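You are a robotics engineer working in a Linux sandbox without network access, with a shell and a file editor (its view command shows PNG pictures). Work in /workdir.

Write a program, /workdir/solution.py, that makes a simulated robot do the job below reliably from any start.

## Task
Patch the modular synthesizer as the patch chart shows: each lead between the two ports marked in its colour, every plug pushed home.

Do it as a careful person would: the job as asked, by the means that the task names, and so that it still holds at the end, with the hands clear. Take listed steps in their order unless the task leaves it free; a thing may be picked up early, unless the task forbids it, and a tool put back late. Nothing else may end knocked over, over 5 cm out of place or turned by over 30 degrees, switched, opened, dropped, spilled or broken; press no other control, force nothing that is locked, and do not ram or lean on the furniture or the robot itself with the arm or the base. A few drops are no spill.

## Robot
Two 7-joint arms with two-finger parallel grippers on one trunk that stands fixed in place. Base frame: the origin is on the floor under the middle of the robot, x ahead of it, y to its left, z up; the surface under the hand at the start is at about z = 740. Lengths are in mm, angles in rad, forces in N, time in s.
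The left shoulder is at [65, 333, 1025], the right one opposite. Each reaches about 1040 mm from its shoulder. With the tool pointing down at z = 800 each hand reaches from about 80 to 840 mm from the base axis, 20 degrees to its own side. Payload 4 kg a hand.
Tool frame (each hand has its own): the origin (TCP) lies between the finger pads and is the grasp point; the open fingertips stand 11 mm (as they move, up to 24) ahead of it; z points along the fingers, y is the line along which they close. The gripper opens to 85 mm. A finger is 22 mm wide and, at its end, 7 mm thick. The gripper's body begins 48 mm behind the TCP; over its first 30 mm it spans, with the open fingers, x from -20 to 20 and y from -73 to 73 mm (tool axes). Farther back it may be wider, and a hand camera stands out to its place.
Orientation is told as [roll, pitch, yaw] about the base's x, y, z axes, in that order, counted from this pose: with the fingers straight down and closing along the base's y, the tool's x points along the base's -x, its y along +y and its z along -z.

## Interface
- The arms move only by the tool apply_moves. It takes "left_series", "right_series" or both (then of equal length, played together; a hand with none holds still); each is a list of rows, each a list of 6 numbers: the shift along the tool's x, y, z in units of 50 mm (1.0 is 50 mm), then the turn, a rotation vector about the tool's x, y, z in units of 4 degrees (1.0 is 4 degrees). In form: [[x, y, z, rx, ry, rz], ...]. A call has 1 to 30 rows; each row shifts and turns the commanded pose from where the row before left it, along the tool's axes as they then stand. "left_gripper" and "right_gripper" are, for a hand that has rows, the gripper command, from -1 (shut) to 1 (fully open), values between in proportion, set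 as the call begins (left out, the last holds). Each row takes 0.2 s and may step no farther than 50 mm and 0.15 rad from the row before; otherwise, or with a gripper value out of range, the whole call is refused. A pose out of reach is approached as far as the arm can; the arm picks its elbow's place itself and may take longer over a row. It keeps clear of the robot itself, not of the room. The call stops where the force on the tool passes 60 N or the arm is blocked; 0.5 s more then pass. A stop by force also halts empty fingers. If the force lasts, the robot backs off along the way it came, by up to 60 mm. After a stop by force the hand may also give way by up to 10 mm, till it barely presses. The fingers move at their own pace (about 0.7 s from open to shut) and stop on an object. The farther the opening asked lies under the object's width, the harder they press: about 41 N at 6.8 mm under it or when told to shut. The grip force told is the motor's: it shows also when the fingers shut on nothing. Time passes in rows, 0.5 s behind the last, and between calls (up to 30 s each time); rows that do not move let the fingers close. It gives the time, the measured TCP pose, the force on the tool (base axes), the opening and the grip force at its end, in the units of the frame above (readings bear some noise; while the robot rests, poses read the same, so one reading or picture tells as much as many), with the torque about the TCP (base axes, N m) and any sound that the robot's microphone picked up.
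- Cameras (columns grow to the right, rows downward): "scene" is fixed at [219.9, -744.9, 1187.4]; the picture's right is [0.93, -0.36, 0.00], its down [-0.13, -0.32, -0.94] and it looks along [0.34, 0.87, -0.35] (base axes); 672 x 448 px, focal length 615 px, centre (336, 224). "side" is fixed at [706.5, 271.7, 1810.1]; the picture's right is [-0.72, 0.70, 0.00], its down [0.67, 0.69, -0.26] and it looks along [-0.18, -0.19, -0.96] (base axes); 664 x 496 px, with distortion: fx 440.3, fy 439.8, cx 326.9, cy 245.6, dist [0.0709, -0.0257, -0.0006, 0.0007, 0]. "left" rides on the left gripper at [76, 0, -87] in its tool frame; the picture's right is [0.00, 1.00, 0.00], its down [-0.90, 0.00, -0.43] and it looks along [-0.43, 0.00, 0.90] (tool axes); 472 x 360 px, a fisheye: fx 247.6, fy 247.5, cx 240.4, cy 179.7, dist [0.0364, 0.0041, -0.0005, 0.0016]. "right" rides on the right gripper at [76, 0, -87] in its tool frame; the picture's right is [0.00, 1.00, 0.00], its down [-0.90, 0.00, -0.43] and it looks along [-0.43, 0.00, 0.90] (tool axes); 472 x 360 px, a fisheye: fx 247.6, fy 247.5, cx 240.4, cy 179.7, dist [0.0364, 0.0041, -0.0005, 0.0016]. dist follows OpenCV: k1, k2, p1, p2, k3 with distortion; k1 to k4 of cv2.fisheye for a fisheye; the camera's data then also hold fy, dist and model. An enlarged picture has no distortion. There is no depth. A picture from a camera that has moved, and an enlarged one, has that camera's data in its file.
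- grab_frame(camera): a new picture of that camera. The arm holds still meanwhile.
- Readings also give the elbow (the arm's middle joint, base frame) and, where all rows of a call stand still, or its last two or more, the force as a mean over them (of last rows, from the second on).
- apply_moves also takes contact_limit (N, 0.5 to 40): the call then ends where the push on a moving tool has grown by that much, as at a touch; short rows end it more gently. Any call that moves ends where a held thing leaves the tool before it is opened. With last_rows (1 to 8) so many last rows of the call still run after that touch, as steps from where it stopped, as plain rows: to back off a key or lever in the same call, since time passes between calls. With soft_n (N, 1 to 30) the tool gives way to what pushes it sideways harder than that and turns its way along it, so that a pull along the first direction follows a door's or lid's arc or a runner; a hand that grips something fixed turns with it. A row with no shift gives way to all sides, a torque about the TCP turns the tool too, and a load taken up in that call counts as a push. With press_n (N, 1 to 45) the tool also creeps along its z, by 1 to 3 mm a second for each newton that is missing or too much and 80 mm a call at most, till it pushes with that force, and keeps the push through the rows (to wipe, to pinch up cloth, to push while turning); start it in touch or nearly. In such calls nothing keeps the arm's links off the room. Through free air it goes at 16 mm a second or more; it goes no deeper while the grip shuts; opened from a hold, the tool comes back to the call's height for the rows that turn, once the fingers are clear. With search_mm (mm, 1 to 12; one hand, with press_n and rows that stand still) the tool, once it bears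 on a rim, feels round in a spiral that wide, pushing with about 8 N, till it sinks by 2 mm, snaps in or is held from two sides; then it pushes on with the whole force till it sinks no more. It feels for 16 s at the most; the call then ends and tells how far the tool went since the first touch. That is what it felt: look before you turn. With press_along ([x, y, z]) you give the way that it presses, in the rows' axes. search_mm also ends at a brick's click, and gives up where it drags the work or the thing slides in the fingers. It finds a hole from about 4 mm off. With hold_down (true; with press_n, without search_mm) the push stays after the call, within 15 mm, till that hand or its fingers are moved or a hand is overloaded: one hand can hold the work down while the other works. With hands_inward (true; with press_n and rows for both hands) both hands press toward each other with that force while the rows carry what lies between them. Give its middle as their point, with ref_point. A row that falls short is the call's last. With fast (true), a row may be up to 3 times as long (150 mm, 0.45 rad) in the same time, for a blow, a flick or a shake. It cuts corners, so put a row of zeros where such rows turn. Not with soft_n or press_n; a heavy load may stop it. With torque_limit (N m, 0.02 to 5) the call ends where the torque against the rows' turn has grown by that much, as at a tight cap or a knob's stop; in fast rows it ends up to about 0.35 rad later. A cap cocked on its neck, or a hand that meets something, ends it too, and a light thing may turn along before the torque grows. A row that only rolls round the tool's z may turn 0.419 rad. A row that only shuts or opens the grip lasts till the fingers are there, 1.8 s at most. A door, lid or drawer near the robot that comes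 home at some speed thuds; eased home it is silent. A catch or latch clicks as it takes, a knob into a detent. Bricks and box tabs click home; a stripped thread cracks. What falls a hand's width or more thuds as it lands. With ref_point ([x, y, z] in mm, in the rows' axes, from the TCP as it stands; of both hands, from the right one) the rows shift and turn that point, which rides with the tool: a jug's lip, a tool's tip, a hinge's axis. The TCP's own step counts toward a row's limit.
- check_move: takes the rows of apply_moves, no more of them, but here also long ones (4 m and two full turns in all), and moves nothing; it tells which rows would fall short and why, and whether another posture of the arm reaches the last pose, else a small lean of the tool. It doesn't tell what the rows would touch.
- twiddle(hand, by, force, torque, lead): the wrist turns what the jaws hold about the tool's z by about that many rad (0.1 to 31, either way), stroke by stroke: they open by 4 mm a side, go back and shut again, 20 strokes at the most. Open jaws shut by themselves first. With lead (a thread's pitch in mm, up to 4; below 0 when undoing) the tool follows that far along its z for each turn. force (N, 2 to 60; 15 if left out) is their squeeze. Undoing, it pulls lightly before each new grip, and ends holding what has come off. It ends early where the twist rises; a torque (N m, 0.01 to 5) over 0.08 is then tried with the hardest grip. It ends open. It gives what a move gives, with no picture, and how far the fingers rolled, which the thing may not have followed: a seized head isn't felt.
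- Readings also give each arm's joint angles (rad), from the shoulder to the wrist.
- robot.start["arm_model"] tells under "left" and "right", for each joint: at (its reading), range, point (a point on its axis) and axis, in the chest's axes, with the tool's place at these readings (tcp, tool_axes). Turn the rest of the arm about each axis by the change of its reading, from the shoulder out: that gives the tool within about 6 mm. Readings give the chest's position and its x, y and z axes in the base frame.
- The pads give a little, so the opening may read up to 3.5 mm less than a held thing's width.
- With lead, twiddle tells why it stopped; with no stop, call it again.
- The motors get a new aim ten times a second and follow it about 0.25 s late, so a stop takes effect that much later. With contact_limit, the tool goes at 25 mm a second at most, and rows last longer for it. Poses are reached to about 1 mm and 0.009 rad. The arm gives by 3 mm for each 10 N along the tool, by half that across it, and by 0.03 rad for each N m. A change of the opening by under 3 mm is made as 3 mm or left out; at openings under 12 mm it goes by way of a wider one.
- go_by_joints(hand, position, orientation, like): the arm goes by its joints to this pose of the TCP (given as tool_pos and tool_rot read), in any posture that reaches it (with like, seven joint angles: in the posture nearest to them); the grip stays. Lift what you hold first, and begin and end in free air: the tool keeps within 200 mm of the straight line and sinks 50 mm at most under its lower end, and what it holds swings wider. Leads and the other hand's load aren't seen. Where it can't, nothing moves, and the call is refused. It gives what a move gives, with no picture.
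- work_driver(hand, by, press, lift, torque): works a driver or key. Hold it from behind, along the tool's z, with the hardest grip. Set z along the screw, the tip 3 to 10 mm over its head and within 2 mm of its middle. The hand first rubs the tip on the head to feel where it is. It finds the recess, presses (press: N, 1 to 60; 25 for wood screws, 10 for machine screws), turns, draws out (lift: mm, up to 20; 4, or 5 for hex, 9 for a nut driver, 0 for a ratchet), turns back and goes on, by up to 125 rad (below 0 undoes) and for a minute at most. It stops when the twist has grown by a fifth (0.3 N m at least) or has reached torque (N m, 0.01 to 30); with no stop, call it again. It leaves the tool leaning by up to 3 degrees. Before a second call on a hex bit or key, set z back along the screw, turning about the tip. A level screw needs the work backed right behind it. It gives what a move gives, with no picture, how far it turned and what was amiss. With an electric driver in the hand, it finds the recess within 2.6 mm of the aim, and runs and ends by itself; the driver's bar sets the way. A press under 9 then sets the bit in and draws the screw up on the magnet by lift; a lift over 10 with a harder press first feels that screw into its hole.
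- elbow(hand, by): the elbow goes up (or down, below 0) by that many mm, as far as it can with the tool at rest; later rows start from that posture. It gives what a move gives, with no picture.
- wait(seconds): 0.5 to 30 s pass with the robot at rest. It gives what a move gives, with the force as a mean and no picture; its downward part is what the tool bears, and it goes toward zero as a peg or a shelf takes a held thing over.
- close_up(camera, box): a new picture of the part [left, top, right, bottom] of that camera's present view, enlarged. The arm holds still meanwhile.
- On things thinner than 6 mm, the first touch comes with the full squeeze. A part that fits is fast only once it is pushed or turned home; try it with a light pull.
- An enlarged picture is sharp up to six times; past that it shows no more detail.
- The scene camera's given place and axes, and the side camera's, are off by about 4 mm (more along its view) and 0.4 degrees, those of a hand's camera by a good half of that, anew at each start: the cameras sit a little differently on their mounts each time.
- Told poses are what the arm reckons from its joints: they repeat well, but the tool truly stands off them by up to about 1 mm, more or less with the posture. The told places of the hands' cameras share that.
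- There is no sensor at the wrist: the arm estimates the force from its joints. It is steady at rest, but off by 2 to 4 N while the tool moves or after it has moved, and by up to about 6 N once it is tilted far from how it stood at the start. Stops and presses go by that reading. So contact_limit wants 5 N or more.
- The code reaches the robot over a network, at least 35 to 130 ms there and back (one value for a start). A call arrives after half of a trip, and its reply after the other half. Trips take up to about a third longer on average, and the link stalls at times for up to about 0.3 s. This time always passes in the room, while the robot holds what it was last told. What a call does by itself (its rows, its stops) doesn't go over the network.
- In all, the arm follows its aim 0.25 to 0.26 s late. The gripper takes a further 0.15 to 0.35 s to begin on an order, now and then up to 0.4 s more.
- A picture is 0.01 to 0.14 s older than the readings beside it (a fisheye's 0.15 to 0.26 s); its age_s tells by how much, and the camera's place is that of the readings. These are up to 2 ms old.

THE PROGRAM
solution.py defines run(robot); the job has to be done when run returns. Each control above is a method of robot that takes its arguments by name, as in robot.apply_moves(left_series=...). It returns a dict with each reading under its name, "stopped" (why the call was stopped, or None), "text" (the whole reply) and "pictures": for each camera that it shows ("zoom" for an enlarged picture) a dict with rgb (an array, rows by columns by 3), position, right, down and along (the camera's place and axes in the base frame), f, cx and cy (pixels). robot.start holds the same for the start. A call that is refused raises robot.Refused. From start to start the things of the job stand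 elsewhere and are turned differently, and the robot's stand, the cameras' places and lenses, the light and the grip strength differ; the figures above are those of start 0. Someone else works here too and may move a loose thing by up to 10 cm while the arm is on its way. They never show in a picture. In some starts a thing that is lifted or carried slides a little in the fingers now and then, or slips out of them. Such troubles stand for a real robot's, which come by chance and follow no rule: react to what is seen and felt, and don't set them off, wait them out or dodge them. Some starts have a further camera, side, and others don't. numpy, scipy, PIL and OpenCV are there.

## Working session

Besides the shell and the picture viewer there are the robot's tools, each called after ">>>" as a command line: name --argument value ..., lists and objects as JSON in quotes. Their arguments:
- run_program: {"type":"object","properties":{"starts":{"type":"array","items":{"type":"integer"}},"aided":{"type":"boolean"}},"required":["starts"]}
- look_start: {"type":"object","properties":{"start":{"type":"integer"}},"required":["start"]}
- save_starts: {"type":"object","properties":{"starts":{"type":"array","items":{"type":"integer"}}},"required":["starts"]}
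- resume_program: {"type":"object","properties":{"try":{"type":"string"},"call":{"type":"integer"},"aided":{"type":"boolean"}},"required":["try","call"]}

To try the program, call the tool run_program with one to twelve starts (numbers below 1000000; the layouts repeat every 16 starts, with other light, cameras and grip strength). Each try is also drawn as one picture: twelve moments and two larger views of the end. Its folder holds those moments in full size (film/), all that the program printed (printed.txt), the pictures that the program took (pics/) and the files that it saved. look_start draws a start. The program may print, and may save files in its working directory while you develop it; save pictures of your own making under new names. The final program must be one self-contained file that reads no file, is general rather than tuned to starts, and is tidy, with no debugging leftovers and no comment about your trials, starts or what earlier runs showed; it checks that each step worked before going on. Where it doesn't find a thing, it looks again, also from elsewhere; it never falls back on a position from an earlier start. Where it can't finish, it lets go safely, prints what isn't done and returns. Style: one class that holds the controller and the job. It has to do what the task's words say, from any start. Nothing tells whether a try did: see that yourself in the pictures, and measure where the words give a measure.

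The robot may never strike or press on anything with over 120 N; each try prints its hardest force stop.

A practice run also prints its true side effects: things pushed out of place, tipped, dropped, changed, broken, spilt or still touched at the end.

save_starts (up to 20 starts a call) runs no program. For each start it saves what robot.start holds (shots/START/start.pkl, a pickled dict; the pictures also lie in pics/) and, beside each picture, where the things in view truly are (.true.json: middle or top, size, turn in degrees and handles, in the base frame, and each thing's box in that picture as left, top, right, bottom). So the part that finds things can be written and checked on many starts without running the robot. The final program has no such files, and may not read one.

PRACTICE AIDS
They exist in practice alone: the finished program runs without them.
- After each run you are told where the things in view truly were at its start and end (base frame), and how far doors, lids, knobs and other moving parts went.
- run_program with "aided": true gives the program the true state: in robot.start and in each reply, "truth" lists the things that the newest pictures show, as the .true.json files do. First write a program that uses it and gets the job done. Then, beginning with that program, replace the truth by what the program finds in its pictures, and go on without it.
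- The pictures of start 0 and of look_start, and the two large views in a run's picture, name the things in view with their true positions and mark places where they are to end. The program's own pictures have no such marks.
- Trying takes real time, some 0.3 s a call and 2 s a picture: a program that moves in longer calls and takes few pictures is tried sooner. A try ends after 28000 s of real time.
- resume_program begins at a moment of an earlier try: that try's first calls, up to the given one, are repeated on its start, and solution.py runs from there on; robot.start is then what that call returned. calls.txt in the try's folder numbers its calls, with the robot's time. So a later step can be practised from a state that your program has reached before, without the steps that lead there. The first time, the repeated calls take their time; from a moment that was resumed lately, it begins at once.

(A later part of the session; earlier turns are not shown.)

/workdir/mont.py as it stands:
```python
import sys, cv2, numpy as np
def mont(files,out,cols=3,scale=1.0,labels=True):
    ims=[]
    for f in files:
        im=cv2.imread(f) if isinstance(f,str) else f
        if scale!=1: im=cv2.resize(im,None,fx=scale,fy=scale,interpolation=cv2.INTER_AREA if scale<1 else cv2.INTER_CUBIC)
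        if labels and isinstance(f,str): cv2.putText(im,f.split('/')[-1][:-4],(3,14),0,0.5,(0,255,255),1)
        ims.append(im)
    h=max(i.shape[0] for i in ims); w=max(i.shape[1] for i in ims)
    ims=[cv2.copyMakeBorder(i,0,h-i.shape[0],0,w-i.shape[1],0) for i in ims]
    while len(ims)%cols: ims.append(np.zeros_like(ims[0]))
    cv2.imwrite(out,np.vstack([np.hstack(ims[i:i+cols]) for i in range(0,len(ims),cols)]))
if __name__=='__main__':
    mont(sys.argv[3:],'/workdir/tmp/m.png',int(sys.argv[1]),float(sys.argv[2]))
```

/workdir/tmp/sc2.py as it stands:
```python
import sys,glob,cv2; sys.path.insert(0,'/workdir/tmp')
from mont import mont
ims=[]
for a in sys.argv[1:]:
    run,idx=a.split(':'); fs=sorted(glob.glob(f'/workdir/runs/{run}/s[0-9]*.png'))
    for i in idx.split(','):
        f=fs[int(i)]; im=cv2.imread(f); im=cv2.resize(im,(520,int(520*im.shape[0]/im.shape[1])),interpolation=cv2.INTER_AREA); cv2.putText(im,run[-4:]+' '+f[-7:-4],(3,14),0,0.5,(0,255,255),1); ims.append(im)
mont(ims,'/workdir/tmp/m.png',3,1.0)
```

>>> run_program --starts '[10004,10006,10010,10012,10014,10020,10022,10026,10028,10030,10013,10015]'

```text
start 10004: the program ran to its end; ended at 1169 s after 633 calls; force stops 0; side effects: none; picture: runs/062_start10004/film.png
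truly, at the start (base frame, mm): red lead middle [403.0, 320.0, 742.0]; red plug middle [429.0, 229.0, 744.0], turned 64.0 degrees; red plug middle [464.0, 247.0, 744.0], turned 172.0 degrees; yellow lead middle [516.0, -164.0, 742.0]; yellow plug middle [442.0, -103.0, 744.0], turned -167.0 degrees; yellow plug middle [473.0, -78.0, 744.0], turned 74.0 degrees; blue lead middle [583.0, 441.0, 742.0]; blue plug middle [557.0, 350.0, 744.0], turned 26.0 degrees; blue plug middle [597.0, 350.0, 744.0], turned 163.0 degrees; green lead middle [560.0, -77.0, 745.0]; green plug middle [495.0, -10.0, 744.0], turned -151.0 degrees; green plug middle [528.0, 14.0, 744.0], turned -146.0 degrees; orange lead middle [662.0, 440.0, 742.0]; orange plug middle [635.0, 350.0, 744.0], turned 15.0 degrees; orange plug middle [674.0, 347.0, 744.0], turned 156.0 degrees; purple lead middle [590.0, -211.0, 742.0]
truly, at the end (base frame, mm): red lead middle [720.0, 189.0, 877.0]; red plug middle [687.0, 210.0, 801.0], turned -148.0 degrees; red plug middle [686.0, 162.0, 801.0], turned 167.0 degrees; yellow lead middle [704.0, 169.0, 873.0]; yellow plug middle [685.0, 114.0, 801.0], turned -26.0 degrees; yellow plug middle [654.0, 211.0, 801.0], turned 8.0 degrees; blue lead middle [703.0, 114.0, 872.0]; blue plug middle [653.0, 163.0, 801.0], turned 178.0 degrees; blue plug middle [685.0, 66.0, 801.0], turned 174.0 degrees; green lead middle [681.0, 64.0, 876.0]; green plug middle [651.0, 19.0, 801.0], turned -68.0 degrees; green plug middle [652.0, 115.0, 801.0], turned 66.0 degrees; orange lead middle [684.0, 63.0, 867.0]; orange plug middle [619.0, 67.0, 801.0], turned -159.0 degrees; orange plug middle [684.0, 18.0, 801.0], turned -159.0 degrees; purple lead middle [695.0,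 24.0, 847.0]
All leads are patched.
seated 14 sim 1169.3 real 1836

start 10006: the program ran to its end; ended at 1367 s after 696 calls; force stops 0; side effects: none; picture: runs/062_start10006/film.png
truly, at the start (base frame, mm): red lead middle [518.0, 298.0, 742.0]; red plug middle [501.0, 204.0, 744.0], turned 38.0 degrees; red plug middle [541.0, 205.0, 744.0], turned 146.0 degrees; yellow lead middle [555.0, -198.0, 742.0]; yellow plug middle [561.0, -102.0, 744.0], turned 142.0 degrees; yellow plug middle [600.0, -113.0, 744.0], turned 16.0 degrees; blue lead middle [645.0, 425.0, 742.0]; blue plug middle [614.0, 335.0, 744.0], turned 29.0 degrees; blue plug middle [654.0, 330.0, 744.0], turned 137.0 degrees; green lead middle [528.0, -107.0, 742.0]; green plug middle [520.0, -12.0, 744.0], turned 154.0 degrees; green plug middle [560.0, -17.0, 744.0], turned 27.0 degrees; orange lead middle [755.0, 304.0, 742.0]; orange plug middle [776.0, 226.0, 744.0], turned 25.0 degrees; orange plug middle [816.0, 229.0, 744.0], turned 159.0 degrees; purple lead middle [814.0, -222.0, 742.0]
truly, at the end (base frame, mm): red lead middle [722.0, 206.0, 855.0]; red plug middle [681.0, 225.0, 801.0], turned -159.0 degrees; red plug middle [682.0, 177.0, 801.0], turned 175.0 degrees; yellow lead middle [689.0, 180.0, 884.0]; yellow plug middle [648.0, 224.0, 801.0], turned -30.0 degrees; yellow plug middle [683.0, 129.0, 801.0], turned 55.0 degrees; blue lead middle [691.0, 135.0, 883.0]; blue plug middle [649.0, 176.0, 801.0], turned -142.0 degrees; blue plug middle [684.0, 81.0, 801.0], turned 172.0 degrees; green lead middle [684.0, 81.0, 876.0]; green plug middle [652.0, 32.0, 801.0], turned -27.0 degrees; green plug middle [650.0, 128.0, 801.0],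 turned 11.0 degrees; orange lead middle [662.0, 70.0, 839.0]; orange plug middle [685.0, 33.0, 801.0], turned -122.0 degrees; orange plug middle [618.0, 79.0, 801.0], turned -35.0 degrees; purple lead middle [693.0, 41.0, 832.0]
Trouble: the black lead is no longer where it was.
Trouble: the left arm found no way.
Trouble: the lead slipped out of the left hand.
All leads are patched.
seated 14 sim 1366.5 real 2332

start 10010: the program ran to its end; ended at 1275 s after 681 calls; force stops 0; side effects: none; picture: runs/062_start10010/film.png
truly, at the start (base frame, mm): red lead middle [577.0, 380.0, 742.0]; red plug middle [505.0, 318.0, 744.0], turned -2.0 degrees; red plug middle [537.0, 294.0, 744.0], turned 114.0 degrees; yellow lead middle [553.0, -147.0, 742.0]; yellow plug middle [529.0, -55.0, 744.0], turned 157.0 degrees; yellow plug middle [569.0, -53.0, 744.0], turned 29.0 degrees; blue lead middle [626.0, 406.0, 744.0]; blue plug middle [606.0, 312.0, 745.0], turned -18.0 degrees; blue plug middle [645.0, 313.0, 744.0], turned 1.0 degrees; green lead middle [681.0, -231.0, 742.0]; green plug middle [654.0, -139.0, 744.0], turned 134.0 degrees; green plug middle [694.0, -136.0, 744.0], turned 60.0 degrees; orange lead middle [740.0, 404.0, 742.0]; orange plug middle [700.0, 318.0, 744.0], turned 5.0 degrees; orange plug middle [739.0, 309.0, 744.0], turned 134.0 degrees; purple lead middle [716.0, -256.0, 744.0]
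truly, at the end (base frame, mm): red lead middle [749.0, 199.0, 876.0]; red plug middle [712.0, 214.0, 801.0], turned -140.0 degrees; red plug middle [720.0, 166.0, 801.0], turned -173.0 degrees; yellow lead middle [727.0, 172.0, 884.0]; yellow plug middle [679.0, 208.0, 801.0], turned -25.0 degrees; yellow plug middle [729.0, 119.0, 801.0], turned 64.0 degrees; blue lead middle [738.0, 125.0, 880.0]; blue plug middle [688.0, 161.0, 801.0], turned -100.0 degrees; blue plug middle [737.0, 72.0, 800.0], turned 115.0 degrees; green lead middle [729.0, 73.0, 883.0]; green plug middle [713.0, 19.0, 800.0], turned -19.0 degrees; green plug middle [696.0, 114.0, 801.0], turned 25.0 degrees; orange lead middle [732.0, 72.0, 871.0]; orange plug middle [672.0, 61.0, 801.0], turned -131.0 degrees; orange plug middle [745.0, 25.0, 801.0], turned -138.0 degrees; purple lead middle [753.0, 28.0, 831.0]
Trouble: the black lead is no longer where it was.
All leads are patched.
seated 14 sim 1274.7 real 2044

start 10012: the program ran to its end; ended at 2991 s after 1144 calls; force stops 0; side effects: ms black a on the floor; ms black b on the floor; picture: runs/062_start10012/film.png
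truly, at the start (base frame, mm): red lead middle [467.0, 415.0, 742.0]; red plug middle [452.0, 321.0, 744.0], turned 39.0 degrees; red plug middle [492.0, 323.0, 744.0], turned 147.0 degrees; yellow lead middle [527.0, -167.0, 742.0]; yellow plug middle [542.0, -73.0, 744.0], turned 134.0 degrees; yellow plug middle [579.0, -87.0, 744.0], turned 6.0 degrees; blue lead middle [611.0, 434.0, 742.0]; blue plug middle [572.0, 347.0, 744.0], turned 24.0 degrees; blue plug middle [611.0, 339.0, 744.0], turned 132.0 degrees; green lead middle [700.0, -183.0, 742.0]; green plug middle [655.0, -98.0, 744.0], turned 171.0 degrees; green plug middle [693.0, -87.0, 744.0], turned 43.0 degrees; orange lead middle [710.0, 466.0, 743.0]; orange plug middle [681.0, 373.0, 744.0], turned 174.0 degrees; orange plug middle [721.0, 372.0, 744.0], turned 173.0 degrees; purple lead middle [780.0, -168.0, 742.0]
truly, at the end (base frame, mm): red lead middle [694.0, 229.0, 875.0]; red plug middle [659.0, 251.0, 801.0], turned -155.0 degrees; red plug middle [658.0, 203.0, 801.0], turned 169.0 degrees; yellow lead middle [675.0, 210.0, 874.0]; yellow plug middle [657.0, 155.0, 801.0], turned -25.0 degrees; yellow plug middle [626.0, 252.0, 801.0], turned 7.0 degrees; blue lead middle [674.0, 163.0, 874.0]; blue plug middle [625.0, 204.0, 801.0], turned -145.0 degrees; blue plug middle [656.0, 107.0, 801.0], turned 168.0 degrees; green lead middle [654.0, 108.0, 878.0]; green plug middle [622.0, 60.0, 801.0], turned -28.0 degrees; green plug middle [624.0, 156.0, 801.0], turned 6.0 degrees; orange lead middle [654.0, 106.0, 868.0]; orange plug middle [590.0, 109.0, 801.0], turned -163.0 degrees; orange plug middle [655.0, 59.0, 801.0], turned -159.0 degrees; purple lead middle [667.0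, 66.0, 844.0]
Trouble: the black lead is no longer where it was.
Trouble: the black lead was not found on the table.
Trouble: the black lead was not found on the table.
Trouble: the black lead was not found on the table.
Trouble: the black lead was not found on the table.
Trouble: the black lead was not found on the table.
Trouble: the black lead was not found on the table.
Trouble: the black lead was not found on the table.
Trouble: the black lead was not found on the table.
Trouble: the black lead was not found on the table.
Trouble: the black lead is no longer where it was.
Trouble: the black lead was not found on the table.
Trouble: the black lead was not found on the table.
Trouble: the black lead was not found on the table.
Trouble: the black lead was not found on the table.
Trouble: the black lead was not found on the table.
Trouble: the black lead was not found on the table.
Trouble: the black lead was not found on the table.
Not done, these leads are not patched: black.
seated 12 sim 2991.4 real 3765

start 10014: the program ran to its end; ended at 1233 s after 636 calls; force stops 0; side effects: none; picture: runs/062_start10014/film.png
truly, at the start (base frame, mm): red lead middle [495.0, 397.0, 742.0]; red plug middle [491.0, 301.0, 744.0], turned 45.0 degrees; red plug middle [530.0, 308.0, 744.0], turned 153.0 degrees; yellow lead middle [458.0, -169.0, 742.0]; yellow plug middle [446.0, -74.0, 744.0], turned 150.0 degrees; yellow plug middle [486.0, -78.0, 744.0], turned 21.0 degrees; blue lead middle [450.0, 327.0, 742.0]; blue plug middle [433.0, 233.0, 744.0], turned 38.0 degrees; blue plug middle [473.0, 234.0, 744.0], turned 146.0 degrees; green lead middle [624.0, -216.0, 742.0]; green plug middle [596.0, -124.0, 744.0], turned 132.0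 degrees; green plug middle [636.0, -121.0, 744.0], turned 25.0 degrees; orange lead middle [657.0, 408.0, 743.0]; orange plug middle [621.0, 319.0, 744.0], turned 166.0 degrees; orange plug middle [660.0, 314.0, 745.0], turned -173.0 degrees; purple lead middle [675.0, -231.0, 744.0]
truly, at the end (base frame, mm): red lead middle [682.0, 197.0, 881.0]; red plug middle [657.0, 164.0, 801.0], turned -140.0 degrees; red plug middle [654.0, 212.0, 801.0], turned 130.0 degrees; yellow lead middle [664.0, 169.0, 883.0]; yellow plug middle [621.0, 210.0, 801.0], turned -24.0 degrees; yellow plug middle [660.0, 116.0, 801.0], turned 53.0 degrees; blue lead middle [668.0, 123.0, 882.0]; blue plug middle [624.0, 162.0, 801.0], turned -138.0 degrees; blue plug middle [663.0, 68.0, 801.0], turned 173.0 degrees; green lead middle [658.0, 71.0, 880.0]; green plug middle [633.0, 18.0, 800.0], turned -25.0 degrees; green plug middle [627.0, 114.0, 801.0], turned 16.0 degrees; orange lead middle [660.0, 64.0, 872.0]; orange plug middle [597.0, 64.0, 801.0], turned -152.0 degrees; orange plug middle [666.0, 20.0, 801.0], turned -153.0 degrees; purple lead middle [675.0, 23.0, 836.0]
Trouble: the black lead is no longer where it was.
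All leads are patched.
seated 14 sim 1232.9 real 2103

start 10020: the program ran to its end; ended at 1402 s after 714 calls; force stops 0; side effects: none; picture: runs/062_start10020/film.png
truly, at the start (base frame, mm): red lead middle [403.0, 320.0, 742.0]; red plug middle [429.0, 228.0, 744.0], turned 64.0 degrees; red plug middle [464.0, 247.0, 744.0], turned 172.0 degrees; yellow lead middle [516.0, -164.0, 742.0]; yellow plug middle [442.0, -103.0, 744.0], turned -167.0 degrees; yellow plug middle [473.0, -78.0, 744.0], turned 74.0 degrees; blue lead middle [583.0, 441.0, 742.0]; blue plug middle [557.0, 350.0, 744.0], turned 26.0 degrees; blue plug middle [597.0, 350.0, 744.0], turned 163.0 degrees; green lead middle [560.0, -77.0, 745.0]; green plug middle [495.0, -10.0, 744.0], turned -151.0 degrees; green plug middle [528.0, 13.0, 744.0], turned -146.0 degrees; orange lead middle [662.0, 439.0, 742.0]; orange plug middle [635.0, 349.0, 744.0], turned 15.0 degrees; orange plug middle [675.0, 346.0, 744.0], turned 156.0 degrees; purple lead middle [590.0, -212.0, 742.0]
truly, at the end (base frame, mm): red lead middle [722.0, 187.0, 875.0]; red plug middle [687.0, 210.0, 801.0], turned -154.0 degrees; red plug middle [686.0, 162.0, 801.0], turned 165.0 degrees; yellow lead middle [703.0, 169.0, 873.0]; yellow plug middle [686.0, 114.0, 800.0], turned -25.0 degrees; yellow plug middle [654.0, 211.0, 801.0], turned 6.0 degrees; blue lead middle [703.0, 114.0, 873.0]; blue plug middle [653.0, 163.0, 801.0], turned -178.0 degrees; blue plug middle [685.0, 66.0, 801.0], turned 176.0 degrees; green lead middle [685.0, 66.0, 872.0]; green plug middle [653.0, 115.0, 801.0], turned -54.0 degrees; green plug middle [651.0, 19.0, 801.0], turned 84.0 degrees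; orange lead middle [682.0, 62.0, 871.0]; orange plug middle [619.0, 67.0, 801.0], turned -174.0 degrees; orange plug middle [684.0, 18.0, 801.0], turned -146.0 degrees; purple lead middle [690.0, 24.0, 828.0]
Trouble: the fingers came down on something beside the purple lead.
Trouble: the green lead is no longer where it was.
Trouble: the dangling green plug was missed.
Trouble: the dangling green plug was missed.
All leads are patched.
seated 14 sim 1402.4 real 2559

start 10022: the program ran to its end; ended at 1426 s after 733 calls; force stops 0; side effects: none; picture: runs/062_start10022/film.png
truly, at the start (base frame, mm): red lead middle [518.0, 298.0, 742.0]; red plug middle [501.0, 204.0, 744.0], turned 38.0 degrees; red plug middle [541.0, 205.0, 744.0], turned 146.0 degrees; yellow lead middle [555.0, -198.0, 742.0]; yellow plug middle [561.0, -102.0, 744.0], turned 142.0 degrees; yellow plug middle [600.0, -113.0, 744.0], turned 16.0 degrees; blue lead middle [645.0, 425.0, 742.0]; blue plug middle [614.0, 335.0, 744.0], turned 29.0 degrees; blue plug middle [654.0, 330.0, 744.0], turned 137.0 degrees; green lead middle [528.0, -107.0, 742.0]; green plug middle [520.0, -12.0, 744.0], turned 154.0 degrees; green plug middle [560.0, -17.0, 744.0], turned 27.0 degrees; orange lead middle [755.0, 304.0, 742.0]; orange plug middle [776.0, 226.0, 744.0], turned 25.0 degrees; orange plug middle [816.0, 229.0, 744.0], turned 159.0 degrees; purple lead middle [814.0, -222.0, 742.0]
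truly, at the end (base frame, mm): red lead middle [727.0, 208.0, 835.0]; red plug middle [681.0, 225.0, 801.0], turned -151.0 degrees; red plug middle [682.0, 177.0, 801.0], turned 177.0 degrees; yellow lead middle [688.0, 180.0, 884.0]; yellow plug middle [648.0, 224.0, 801.0], turned -26.0 degrees; yellow plug middle [683.0, 129.0, 801.0], turned 52.0 degrees; blue lead middle [690.0, 135.0, 883.0]; blue plug middle [649.0, 176.0, 801.0], turned -138.0 degrees; blue plug middle [684.0, 81.0, 801.0], turned 168.0 degrees; green lead middle [683.0, 81.0, 877.0]; green plug middle [652.0, 32.0, 801.0], turned -17.0 degrees; green plug middle [650.0, 128.0, 801.0], turned 15.0 degrees; orange lead middle [632.0, 51.0, 834.0]; orange plug middle [685.0, 33.0, 800.0], turned -127.0 degrees; orange plug middle [618.0, 79.0, 801.0], turned -112.0 degrees; purple lead middle [691.0, 39.0, 832.0]
Trouble: the black lead is no longer where it was.
Trouble: the black lead by the wall was missed.
Trouble: the black lead is no longer where it was.
Trouble: the black lead is no longer where it was.
All leads are patched.
seated 14 sim 1425.6 real 2609

start 10026: the program ran to its end; ended at 1302 s after 673 calls; force stops 0; side effects: none; picture: runs/062_start10026/film.png
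truly, at the start (base frame, mm): red lead middle [577.0, 380.0, 742.0]; red plug middle [505.0, 318.0, 744.0], turned -2.0 degrees; red plug middle [537.0, 294.0, 744.0], turned 114.0 degrees; yellow lead middle [553.0, -147.0, 742.0]; yellow plug middle [529.0, -55.0, 744.0], turned 157.0 degrees; yellow plug middle [569.0, -53.0, 744.0], turned 29.0 degrees; blue lead middle [626.0, 406.0, 744.0]; blue plug middle [606.0, 312.0, 745.0], turned -18.0 degrees; blue plug middle [645.0, 313.0, 744.0], turned 1.0 degrees; green lead middle [681.0, -231.0, 742.0]; green plug middle [654.0, -139.0, 744.0], turned 134.0 degrees; green plug middle [694.0, -136.0, 744.0], turned 60.0 degrees; orange lead middle [740.0, 404.0, 742.0]; orange plug middle [700.0, 318.0, 744.0], turned 5.0 degrees; orange plug middle [739.0, 309.0, 744.0], turned 134.0 degrees; purple lead middle [716.0, -256.0, 744.0]
truly, at the end (base frame, mm): red lead middle [750.0, 201.0, 875.0]; red plug middle [712.0, 214.0, 801.0], turned -140.0 degrees; red plug middle [720.0, 166.0, 801.0], turned -167.0 degrees; yellow lead middle [719.0, 170.0, 887.0]; yellow plug middle [679.0, 208.0, 801.0], turned -20.0 degrees; yellow plug middle [729.0, 119.0, 801.0], turned 59.0 degrees; blue lead middle [733.0, 124.0, 882.0]; blue plug middle [737.0, 72.0, 801.0], turned -156.0 degrees; blue plug middle [688.0, 161.0, 801.0], turned 159.0 degrees; green lead middle [733.0, 74.0, 880.0]; green plug middle [713.0, 19.0, 800.0], turned -14.0 degrees; green plug middle [696.0, 114.0, 800.0], turned 20.0 degrees; orange lead middle [734.0, 69.0, 871.0]; orange plug middle [672.0, 60.0, 800.0], turned -160.0 degrees; orange plug middle [745.0, 25.0, 801.0], turned -131.0 degrees; purple lead middle [753.0,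 28.0, 833.0]
Trouble: the blue lead is no longer where it was.
Trouble: the left arm fell short.
Trouble: the black lead is no longer where it was.
All leads are patched.
seated 14 sim 1302.3 real 2273

start 10028: the program ran to its end; ended at 1189 s after 628 calls; force stops 0; side effects: none; picture: runs/062_start10028/film.png
truly, at the start (base frame, mm): red lead middle [467.0, 415.0, 742.0]; red plug middle [452.0, 321.0, 744.0], turned 39.0 degrees; red plug middle [492.0, 323.0, 744.0], turned 147.0 degrees; yellow lead middle [527.0, -167.0, 742.0]; yellow plug middle [542.0, -72.0, 744.0], turned 134.0 degrees; yellow plug middle [579.0, -87.0, 744.0], turned 6.0 degrees; blue lead middle [611.0, 434.0, 742.0]; blue plug middle [572.0, 347.0, 744.0], turned 24.0 degrees; blue plug middle [611.0, 339.0, 744.0], turned 132.0 degrees; green lead middle [700.0, -182.0, 742.0]; green plug middle [655.0, -98.0, 744.0], turned 171.0 degrees; green plug middle [693.0, -87.0, 744.0], turned 43.0 degrees; orange lead middle [710.0, 466.0, 743.0]; orange plug middle [681.0, 374.0, 744.0], turned 174.0 degrees; orange plug middle [720.0, 372.0, 744.0], turned 173.0 degrees; purple lead middle [780.0, -167.0, 742.0]
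truly, at the end (base frame, mm): red lead middle [694.0, 229.0, 875.0]; red plug middle [659.0, 252.0, 801.0], turned -152.0 degrees; red plug middle [658.0, 204.0, 801.0], turned 166.0 degrees; yellow lead middle [674.0, 210.0, 875.0]; yellow plug middle [657.0, 156.0, 800.0], turned -29.0 degrees; yellow plug middle [626.0, 252.0, 800.0], turned 13.0 degrees; blue lead middle [674.0, 163.0, 875.0]; blue plug middle [625.0, 204.0, 801.0], turned -139.0 degrees; blue plug middle [656.0, 108.0, 801.0], turned 163.0 degrees; green lead middle [654.0, 110.0, 878.0]; green plug middle [622.0, 60.0, 800.0], turned -24.0 degrees; green plug middle [624.0, 156.0, 801.0], turned 13.0 degrees; orange lead middle [654.0, 107.0, 868.0]; orange plug middle [590.0, 109.0, 801.0], turned -158.0 degrees; orange plug middle [655.0, 60.0, 801.0], turned -154.0 degrees; purple lead middle [666.0, 64.0, 839.0]
All leads are patched.
seated 14 sim 1189.3 real 2166

start 10030: the program ran to its end; ended at 1338 s after 684 calls; force stops 0; side effects: none; picture: runs/062_start10030/film.png
truly, at the start (base frame, mm): red lead middle [496.0, 397.0, 742.0]; red plug middle [491.0, 301.0, 744.0], turned 45.0 degrees; red plug middle [530.0, 308.0, 744.0], turned 153.0 degrees; yellow lead middle [457.0, -169.0, 742.0]; yellow plug middle [446.0, -74.0, 744.0], turned 150.0 degrees; yellow plug middle [486.0, -78.0, 744.0], turned 21.0 degrees; blue lead middle [450.0, 327.0, 742.0]; blue plug middle [433.0, 232.0, 744.0], turned 38.0 degrees; blue plug middle [473.0, 234.0, 744.0], turned 146.0 degrees; green lead middle [624.0, -216.0, 742.0]; green plug middle [596.0, -125.0, 744.0], turned 132.0 degrees; green plug middle [636.0, -121.0, 744.0], turned 25.0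 degrees; orange lead middle [657.0, 408.0, 743.0]; orange plug middle [621.0, 318.0, 744.0], turned 166.0 degrees; orange plug middle [660.0, 314.0, 745.0], turned -173.0 degrees; purple lead middle [675.0, -232.0, 744.0]
truly, at the end (base frame, mm): red lead middle [684.0, 197.0, 880.0]; red plug middle [657.0, 163.0, 801.0], turned -145.0 degrees; red plug middle [654.0, 211.0, 801.0], turned 134.0 degrees; yellow lead middle [664.0, 168.0, 883.0]; yellow plug middle [621.0, 209.0, 801.0], turned -30.0 degrees; yellow plug middle [660.0, 115.0, 801.0], turned 58.0 degrees; blue lead middle [669.0, 123.0, 882.0]; blue plug middle [624.0, 161.0, 801.0], turned -142.0 degrees; blue plug middle [663.0, 68.0, 801.0], turned 172.0 degrees; green lead middle [659.0, 70.0, 880.0]; green plug middle [633.0, 18.0, 801.0], turned -25.0 degrees; green plug middle [627.0, 113.0, 801.0], turned 15.0 degrees; orange lead middle [660.0, 64.0, 872.0]; orange plug middle [597.0, 63.0, 801.0], turned -150.0 degrees; orange plug middle [666.0, 20.0, 801.0], turned -159.0 degrees; purple lead middle [675.0, 23.0, 837.0]
Trouble: the black lead is no longer where it was.
Trouble: the black lead by the wall was missed.
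All leads are patched.
seated 14 sim 1338.3 real 2127

start 10013: the program ran to its end; ended at 1190 s after 639 calls; force stops 0; side effects: none; picture: runs/062_start10013/film.png
truly, at the start (base frame, mm): red lead middle [479.0, 356.0, 742.0]; red plug middle [476.0, 260.0, 744.0], turned 47.0 degrees; red plug middle [516.0, 267.0, 744.0], turned 154.0 degrees; yellow lead middle [551.0, -147.0, 742.0]; yellow plug middle [576.0, -55.0, 744.0], turned 128.0 degrees; yellow plug middle [612.0, -73.0, 744.0], turned -1.0 degrees; blue lead middle [653.0, 469.0, 742.0]; blue plug middle [618.0, 380.0, 744.0], turned 8.0 degrees; blue plug middle [657.0, 373.0, 744.0], turned 144.0 degrees; green lead middle [680.0, -196.0, 742.0]; green plug middle [661.0, -103.0, 744.0], turned 154.0 degrees; green plug middle [701.0, -103.0, 744.0], turned 26.0 degrees; orange lead middle [715.0, 495.0, 743.0]; orange plug middle [690.0, 408.0, 744.0], turned 14.0 degrees; orange plug middle [730.0, 404.0, 744.0], turned 147.0 degrees; purple lead middle [740.0, -177.0, 742.0]
truly, at the end (base frame, mm): red lead middle [742.0, 247.0, 876.0]; red plug middle [705.0, 264.0, 801.0], turned -145.0 degrees; red plug middle [711.0, 217.0, 801.0], turned 176.0 degrees; yellow lead middle [726.0, 226.0, 874.0]; yellow plug middle [717.0, 169.0, 801.0], turned -10.0 degrees; yellow plug middle [672.0, 260.0, 801.0], turned 13.0 degrees; blue lead middle [733.0, 179.0, 873.0]; blue plug middle [678.0, 213.0, 801.0], turned -136.0 degrees; blue plug middle [723.0, 122.0, 801.0], turned 178.0 degrees; green lead middle [721.0, 123.0, 877.0]; green plug middle [696.0, 70.0, 800.0], turned -18.0 degrees; green plug middle [684.0, 165.0, 801.0], turned 14.0 degrees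; orange lead middle [720.0, 120.0, 866.0]; orange plug middle [658.0, 113.0, 801.0], turned -151.0 degrees; orange plug middle [729.0, 74.0, 801.0], turned -140.0 degrees; purple lead middle [739.0, 83.0, 846.0]
All leads are patched.
seated 14 sim 1189.6 real 1938

start 10015: the program ran to its end; ended at 3160 s after 1208 calls; force stops 0; side effects: ms blue a on the floor; picture: runs/062_start10015/film.png
truly, at the start (base frame, mm): red lead middle [515.0, 419.0, 742.0]; red plug middle [480.0, 330.0, 744.0], turned 27.0 degrees; red plug middle [520.0, 323.0, 744.0], turned 135.0 degrees; yellow lead middle [527.0, -241.0, 742.0]; yellow plug middle [503.0, -149.0, 744.0], turned 158.0 degrees; yellow plug middle [543.0, -147.0, 744.0], turned 29.0 degrees; blue lead middle [590.0, 436.0, 742.0]; blue plug middle [575.0, 342.0, 744.0], turned 27.0 degrees; blue plug middle [615.0, 344.0, 744.0], turned 148.0 degrees; green lead middle [633.0, -235.0, 742.0]; green plug middle [594.0, -148.0, 744.0], turned 167.0 degrees; green plug middle [633.0, -140.0, 744.0], turned 38.0 degrees; orange lead middle [669.0, 443.0, 742.0]; orange plug middle [655.0, 353.0, 744.0], turned 15.0 degrees; orange plug middle [695.0, 352.0, 744.0], turned 140.0 degrees; purple lead middle [694.0, -251.0, 742.0]
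truly, at the end (base frame, mm): red lead middle [644.0, 199.0, 863.0]; red plug middle [602.0, 214.0, 801.0], turned -138.0 degrees; red plug middle [609.0, 167.0, 801.0], turned -169.0 degrees; yellow lead middle [625.0, 175.0, 874.0]; yellow plug middle [617.0, 119.0, 801.0], turned -13.0 degrees; yellow plug middle [569.0, 209.0, 801.0], turned 13.0 degrees; blue lead middle [52.0, 235.0, 38.0]; blue plug middle [128.0, 330.0, 5.0], turned -69.0 degrees; blue plug middle [130.0, 132.0, 50.0], turned -126.0 degrees; green lead middle [618.0, 66.0, 881.0]; green plug middle [599.0, 19.0, 801.0], turned -87.0 degrees; green plug middle [584.0, 114.0, 801.0], turned 79.0 degrees; orange lead middle [601.0, 58.0, 889.0]; orange plug middle [632.0, 24.0, 801.0], turned -68.0 degrees; orange plug middle [559.0, 62.0, 801.0], turned 155.0 degrees; purple lead middle [641.0, 30.0, 835.0]
Trouble: the blue lead is no longer where it was.
Trouble: the blue lead was not found on the table.
Trouble: the blue lead was not found on the table.
Trouble: the blue lead was not found on the table.
Trouble: the blue lead was not found on the table.
Trouble: the blue lead was not found on the table.
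Trouble: the orange lead is no longer where it was.
Trouble: the orange lead on the table was missed.
Trouble: the orange lead on the table was missed.
Trouble: the lead slipped out of the right hand.
Trouble: the green lead on the table was missed.
Trouble: the blue lead was not found on the table.
Trouble: the blue lead was not found on the table.
Trouble: the blue lead was not found on the table.
Trouble: the blue lead was not found on the table.
Trouble: the blue lead was not found on the table.
Trouble: the blue lead was not found on the table.
Trouble: the blue lead was not found on the table.
Trouble: the blue lead was not found on the table.
Trouble: the blue lead was not found on the table.
Trouble: the blue lead was not found on the table.
Trouble: the blue lead was not found on the table.
Trouble: the blue lead was not found on the table.
Not done, these leads are not patched: blue.
seated 12 sim 3160.1 real 6039
```

```bash
cd /workdir; for r in 10015 10012 10010 10026 10030 10014 10028; do echo == $r; grep "## aside" runs/062_start$r/log.txt | grep -v None | cut -c10-70 | tr '\n' ';'; echo; done; python3 tmp/sc2.py 062_start10015:0,1,2 062_start10012:3,4,5 062_start10026:0,1,2 062_start10030:4,5 062_start10028:4
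```

```text
== 10015
red room 82 [-99.5 -10.1];
== 10012
orange room 28 [-237.   -37.8];
== 10010
red room 46 [-119.2   14.2];yellow room 87 [-175.6   39.5];purple room 38 [ 122.3 -103.2];orange room 62 [-199.9   -5.7];
== 10026
red room 41 [-119.1   15. ];yellow room 89 [-175.4   40.3];purple room 36 [ 121.9 -103.6];orange room 29 [-240.    -1.4];
== 10030
purple room 49 [179.  -89.1];orange room 49 [-215.6   43.8];
== 10014
purple room 51 [178.7 -89.8];orange room 48 [-219.4  -16. ];
== 10028
orange room 65 [-197.2  -33.3];
```

View /workdir/tmp/m.png

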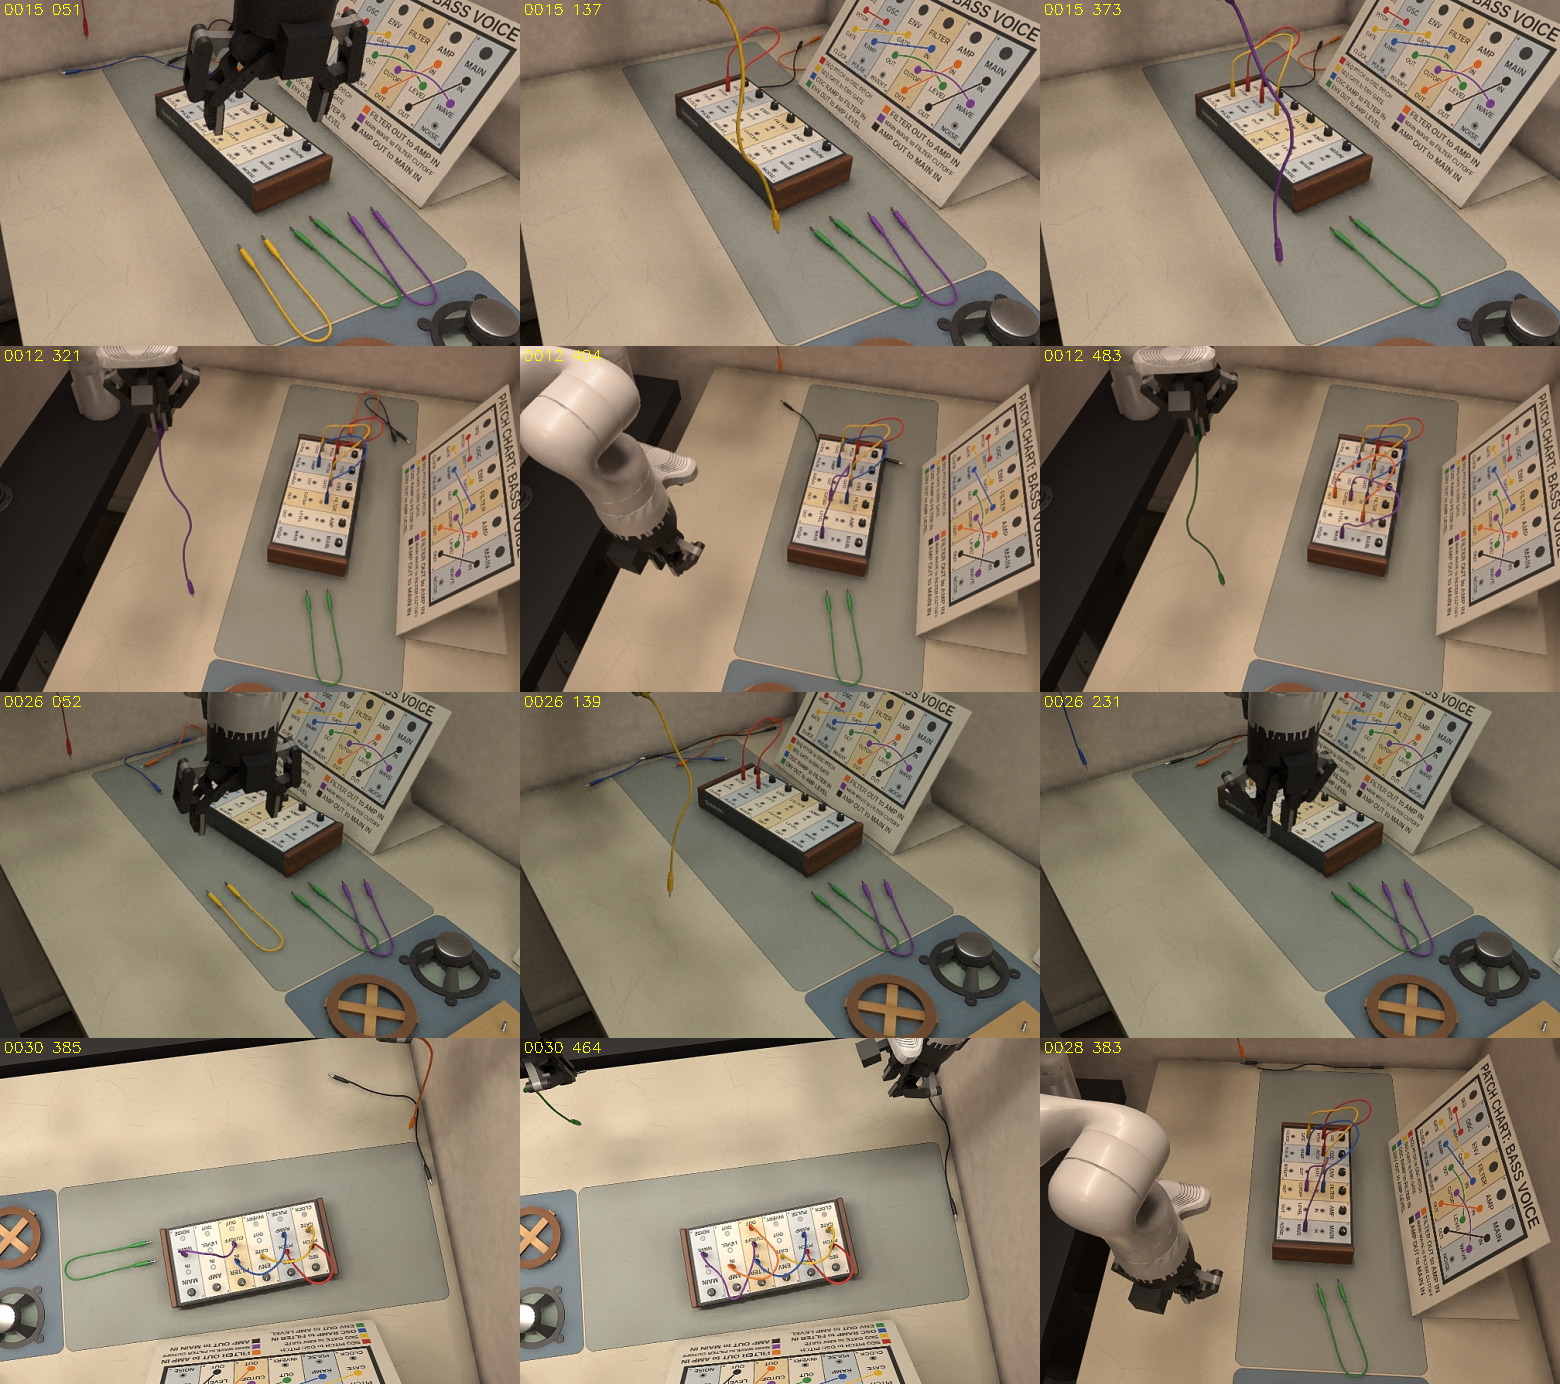

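```bash
cd /workdir && for r in 10006 10010 10014 10020 10022 10026 10028 10030; do echo "== $r: $(grep '## grasp\|TROUBLE' runs/062_start$r/log.txt | grep -v 'c[0-9.]* behind 0.0' | sed 's/## //; s/lean.*//; s/TROUBLE the/!/' | tr '\n' ';' | cut -c1-700)"; done; echo; grep -B9 -A1 "found no way" runs/062_start10006/log.txt | cut -c1-330; grep -B7 "fell short" runs/062_start10026/log.txt | cut -c1-250;  grep -B8 "by the wall was missed" runs/062_start100{22,30}/log.txt -h | sed 's/ q\[.*el\[/ el[/' | cut -c1-110
```

```text
== 10006: ! black lead is no longer where it was;grasp c30.1 NO behind 0.0 [931.9 436.3] ;! left arm found no way;! lead slipped out of the left hand;
== 10010: grasp c12.6 behind 55.0 [610.3 368.4] ;! black lead is no longer where it was;grasp c64.3 NO behind 0.0 [683.2 465.5] ;
== 10014: ! black lead is no longer where it was;
== 10020: ! fingers came down on something beside the purple lead;grasp c18.7 behind 55.0 [ 585.2 -172.4] ;grasp c42.0 behind 170.0 [790.9 313. ] ;! green lead is no longer where it was;grasp c13.6 behind 55.0 [ 589.  -110.7] ;! dangling green plug was missed;! dangling green plug was missed;
== 10022: ! black lead is no longer where it was;grasp c86.5 NO behind 0.0 [613.2 468.6] ;! black lead by the wall was missed;! black lead is no longer where it was;! black lead is no longer where it was;grasp c49.2 behind 160.0 [800.  245.9] ;
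== 10026: ! blue lead is no longer where it was;! left arm fell short;! black lead is no longer where it was;grasp c130.3 NO behind 0.0 [614.5 474.5] ;
== 10028: grasp c15.8 behind 55.0 [772.4 307.5] ;
== 10030: ! black lead is no longer where it was;grasp c122.9 NO behind 0.0 [604.6 475.8] ;! black lead by the wall was missed;

## lying black 60 0.78 [929.  434.  743.8] no truth;
544 t1048 go_by |l n0 [ 860.4  370.8 1030.2] w19.6 F[ 0. -0.  0.] q[ 0.   1.   0.4  0.5  2.7 -1.2  0.4] el[ 407.  319. 1263.] 
545 close_up {'camera': 'left', 'box': [126, 0, 368, 157]}
## lying black 100 0.65 [931.9 436.3 743.8] no truth;
## grasp c30.1 NO behind 0.0 [931.9 436.3] lean[-23.  18.]
546 t1054 go_by |l n0 [ 749.6  366.  1020.2] w19.6 F[0. 1. 1.] q[ 0.1  0.9  0.6  0.5  2.6 -1.6 -1.4] el[ 403.  307. 1268.] 
547 close_up {'camera': 'left', 'box': [131, 124, 275, 217]}
548 t1060 go_by |l n0 [ 809.5  371.  1029.9] w19.6 F[ 0. -0.  1.] q[ 0.1  0.9  0.5  0.5  2.7 -1.4  0.2] el[ 398.  311. 1274.] 
549 t1062 apply |l n8 [809.2 419.4 874.2] w0.0 F[1. 0. 0.] q[ 0.1  1.4  1.1  0.   2.6 -1.7  0. ] el[ 473.  291. 1094.] MARGIN j4 0.00 
550 REFUSED go_by_joints it found no way there; nothing moved {'hand': 'left', 'position': [810.0, 426.4028526110564, 849.340206341618], 'orientation': [0.6123057136141378, -0.028564698642417508, -0.020032585321813734], 'like': [0.11688649871537304, 1.4254857223690047, 1.1454815274762247, 0.0012005063422777518, 2.61158095342027,
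551 REFUSED go_by_joints it found no way there; nothing moved {'hand': 'left', 'position': [810.0, 426.4028526110564, 849.340206341618], 'orientation': [0.6123057136141378, -0.028564698642417508, -0.020032585321813734], 'like': [0.115, 1.393, 1.08, 0.035, 2.609, -1.669, 0.005]}
552 t1063 apply |l n3 [807.6 421.5 867.8] w0.0 F[1. 0. 0.] q[ 0.1  1.4  1.1  0.1  2.6 -1.7  0. ] el[ 473.  285. 1091.] MARGIN j4 0.02 
## TROUBLE the left arm found no way
## STEP black {'left': None, 'right': None}
398 t778 apply |l n2 [667.4 420.3 766.6] w19.6 F[-1.  1. -0.] q[ 0.   1.   0.3  1.1  3.  -1.   3.1] el[ 419.  328. 1244.] MARGIN j7 -0.02 
## touch -0.2
399 t780 apply |l n1 [667.4 420.4 766.7] w8.8 F[-1.  1. -0.] q[ 0.   1.   0.3  1.1  3.  -1.   3.1] el[ 419.  328. 1244.] MARGIN j7 -0.02 
## aside orange room 29 [-240.    -1.4]
400 t781 apply |l n4 [667.3 420.4 781.4] w8.8 F[0. 0. 0.] q[ 0.   1.   0.3  1.1  3.  -1.   3.1] el[ 414.  328. 1252.] MARGIN j7 -0.02 
401 t785 apply |l n30 [538.5 416.9 780.9] w8.8 F[-1. -1.  0.] q[ 0.   0.8  0.2  1.7  3.1 -0.7  3.1] el[ 352.  324. 1327.] MARGIN j5 -0.01 
402 t787 apply |l n4 [524.7 416.  781. ] w8.8 F[-0. -1.  1.] q[ 0.   0.7  0.2  1.7  3.1 -0.7  3.1] el[ 346.  323. 1333.] MARGIN j5 -0.01 
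## TROUBLE the left arm fell short
561 t1080 apply |l n2 [709.  392.8 762.3] w42.5 F[ 0. -1.  3.] el[ 450.  233. 1149.] 
562 t1080 apply |l n1 [708.9 392.8 762.3] w42.0 F[-0. -1.  2.] el[ 450.  233. 1149.] 
563 t1082 apply |l n3 [708.1 395.9 765.6] w42.0 F[ 0. -4.  0.] el[ 455.  270. 1156.] 
564 t1084 apply |l n7 [721.1 362.9 767.2] w42.0 F[-0. -1. -0.] el[ 458.  271. 1149.] 
565 t1085 apply |l n3 [722.1 357.4 765.2] w42.5 F[ 0. -1.  2.] el[ 448.  219. 1145.] 
566 grab_frame {'camera': 'left'}
567 t1086 apply |l n1 [722.3 355.4 767.1] w0.0 F[-2. -4.  6.] el[ 447.  217. 1147.] 
568 t1088 apply |l n1 [722.7 355.7 766.4] w42.5 F[ 0. -2. -0.] el[ 447.  217. 1146.] 
## TROUBLE the black lead by the wall was missed
--
553 t1048 apply |l n2 [509.9 392.4 762.5] w42.3 F[1. 3. 2.] el[ 361.  241. 1305.] 
554 t1049 apply |l n1 [510.  392.2 762.5] w42.3 F[2. 3. 2.] el[ 361.  241. 1305.] 
555 t1050 apply |l n3 [509.7 394.4 766.1] w42.3 F[ 1.  1. -2.] el[ 368.  288. 1309.] 
556 t1052 apply |l n7 [497.5 362.  767.2] w42.3 F[ 1.  0. -1.] el[ 359.  283. 1317.] 
557 t1053 apply |l n3 [497.6 357.  765.2] w42.9 F[-0.  1.  5.] el[ 346.  223. 1315.] 
558 grab_frame {'camera': 'left'}
559 t1055 apply |l n1 [499.1 353.8 767.6] w0.0 F[ 1. -5. 10.] el[ 344.  221. 1315.] 
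560 t1057 apply |l n1 [498.6 353.6 768.1] w42.9 F[ 2.  1. -0.] el[ 343.  221. 1316.] 
## TROUBLE the black lead by the wall was missed
```

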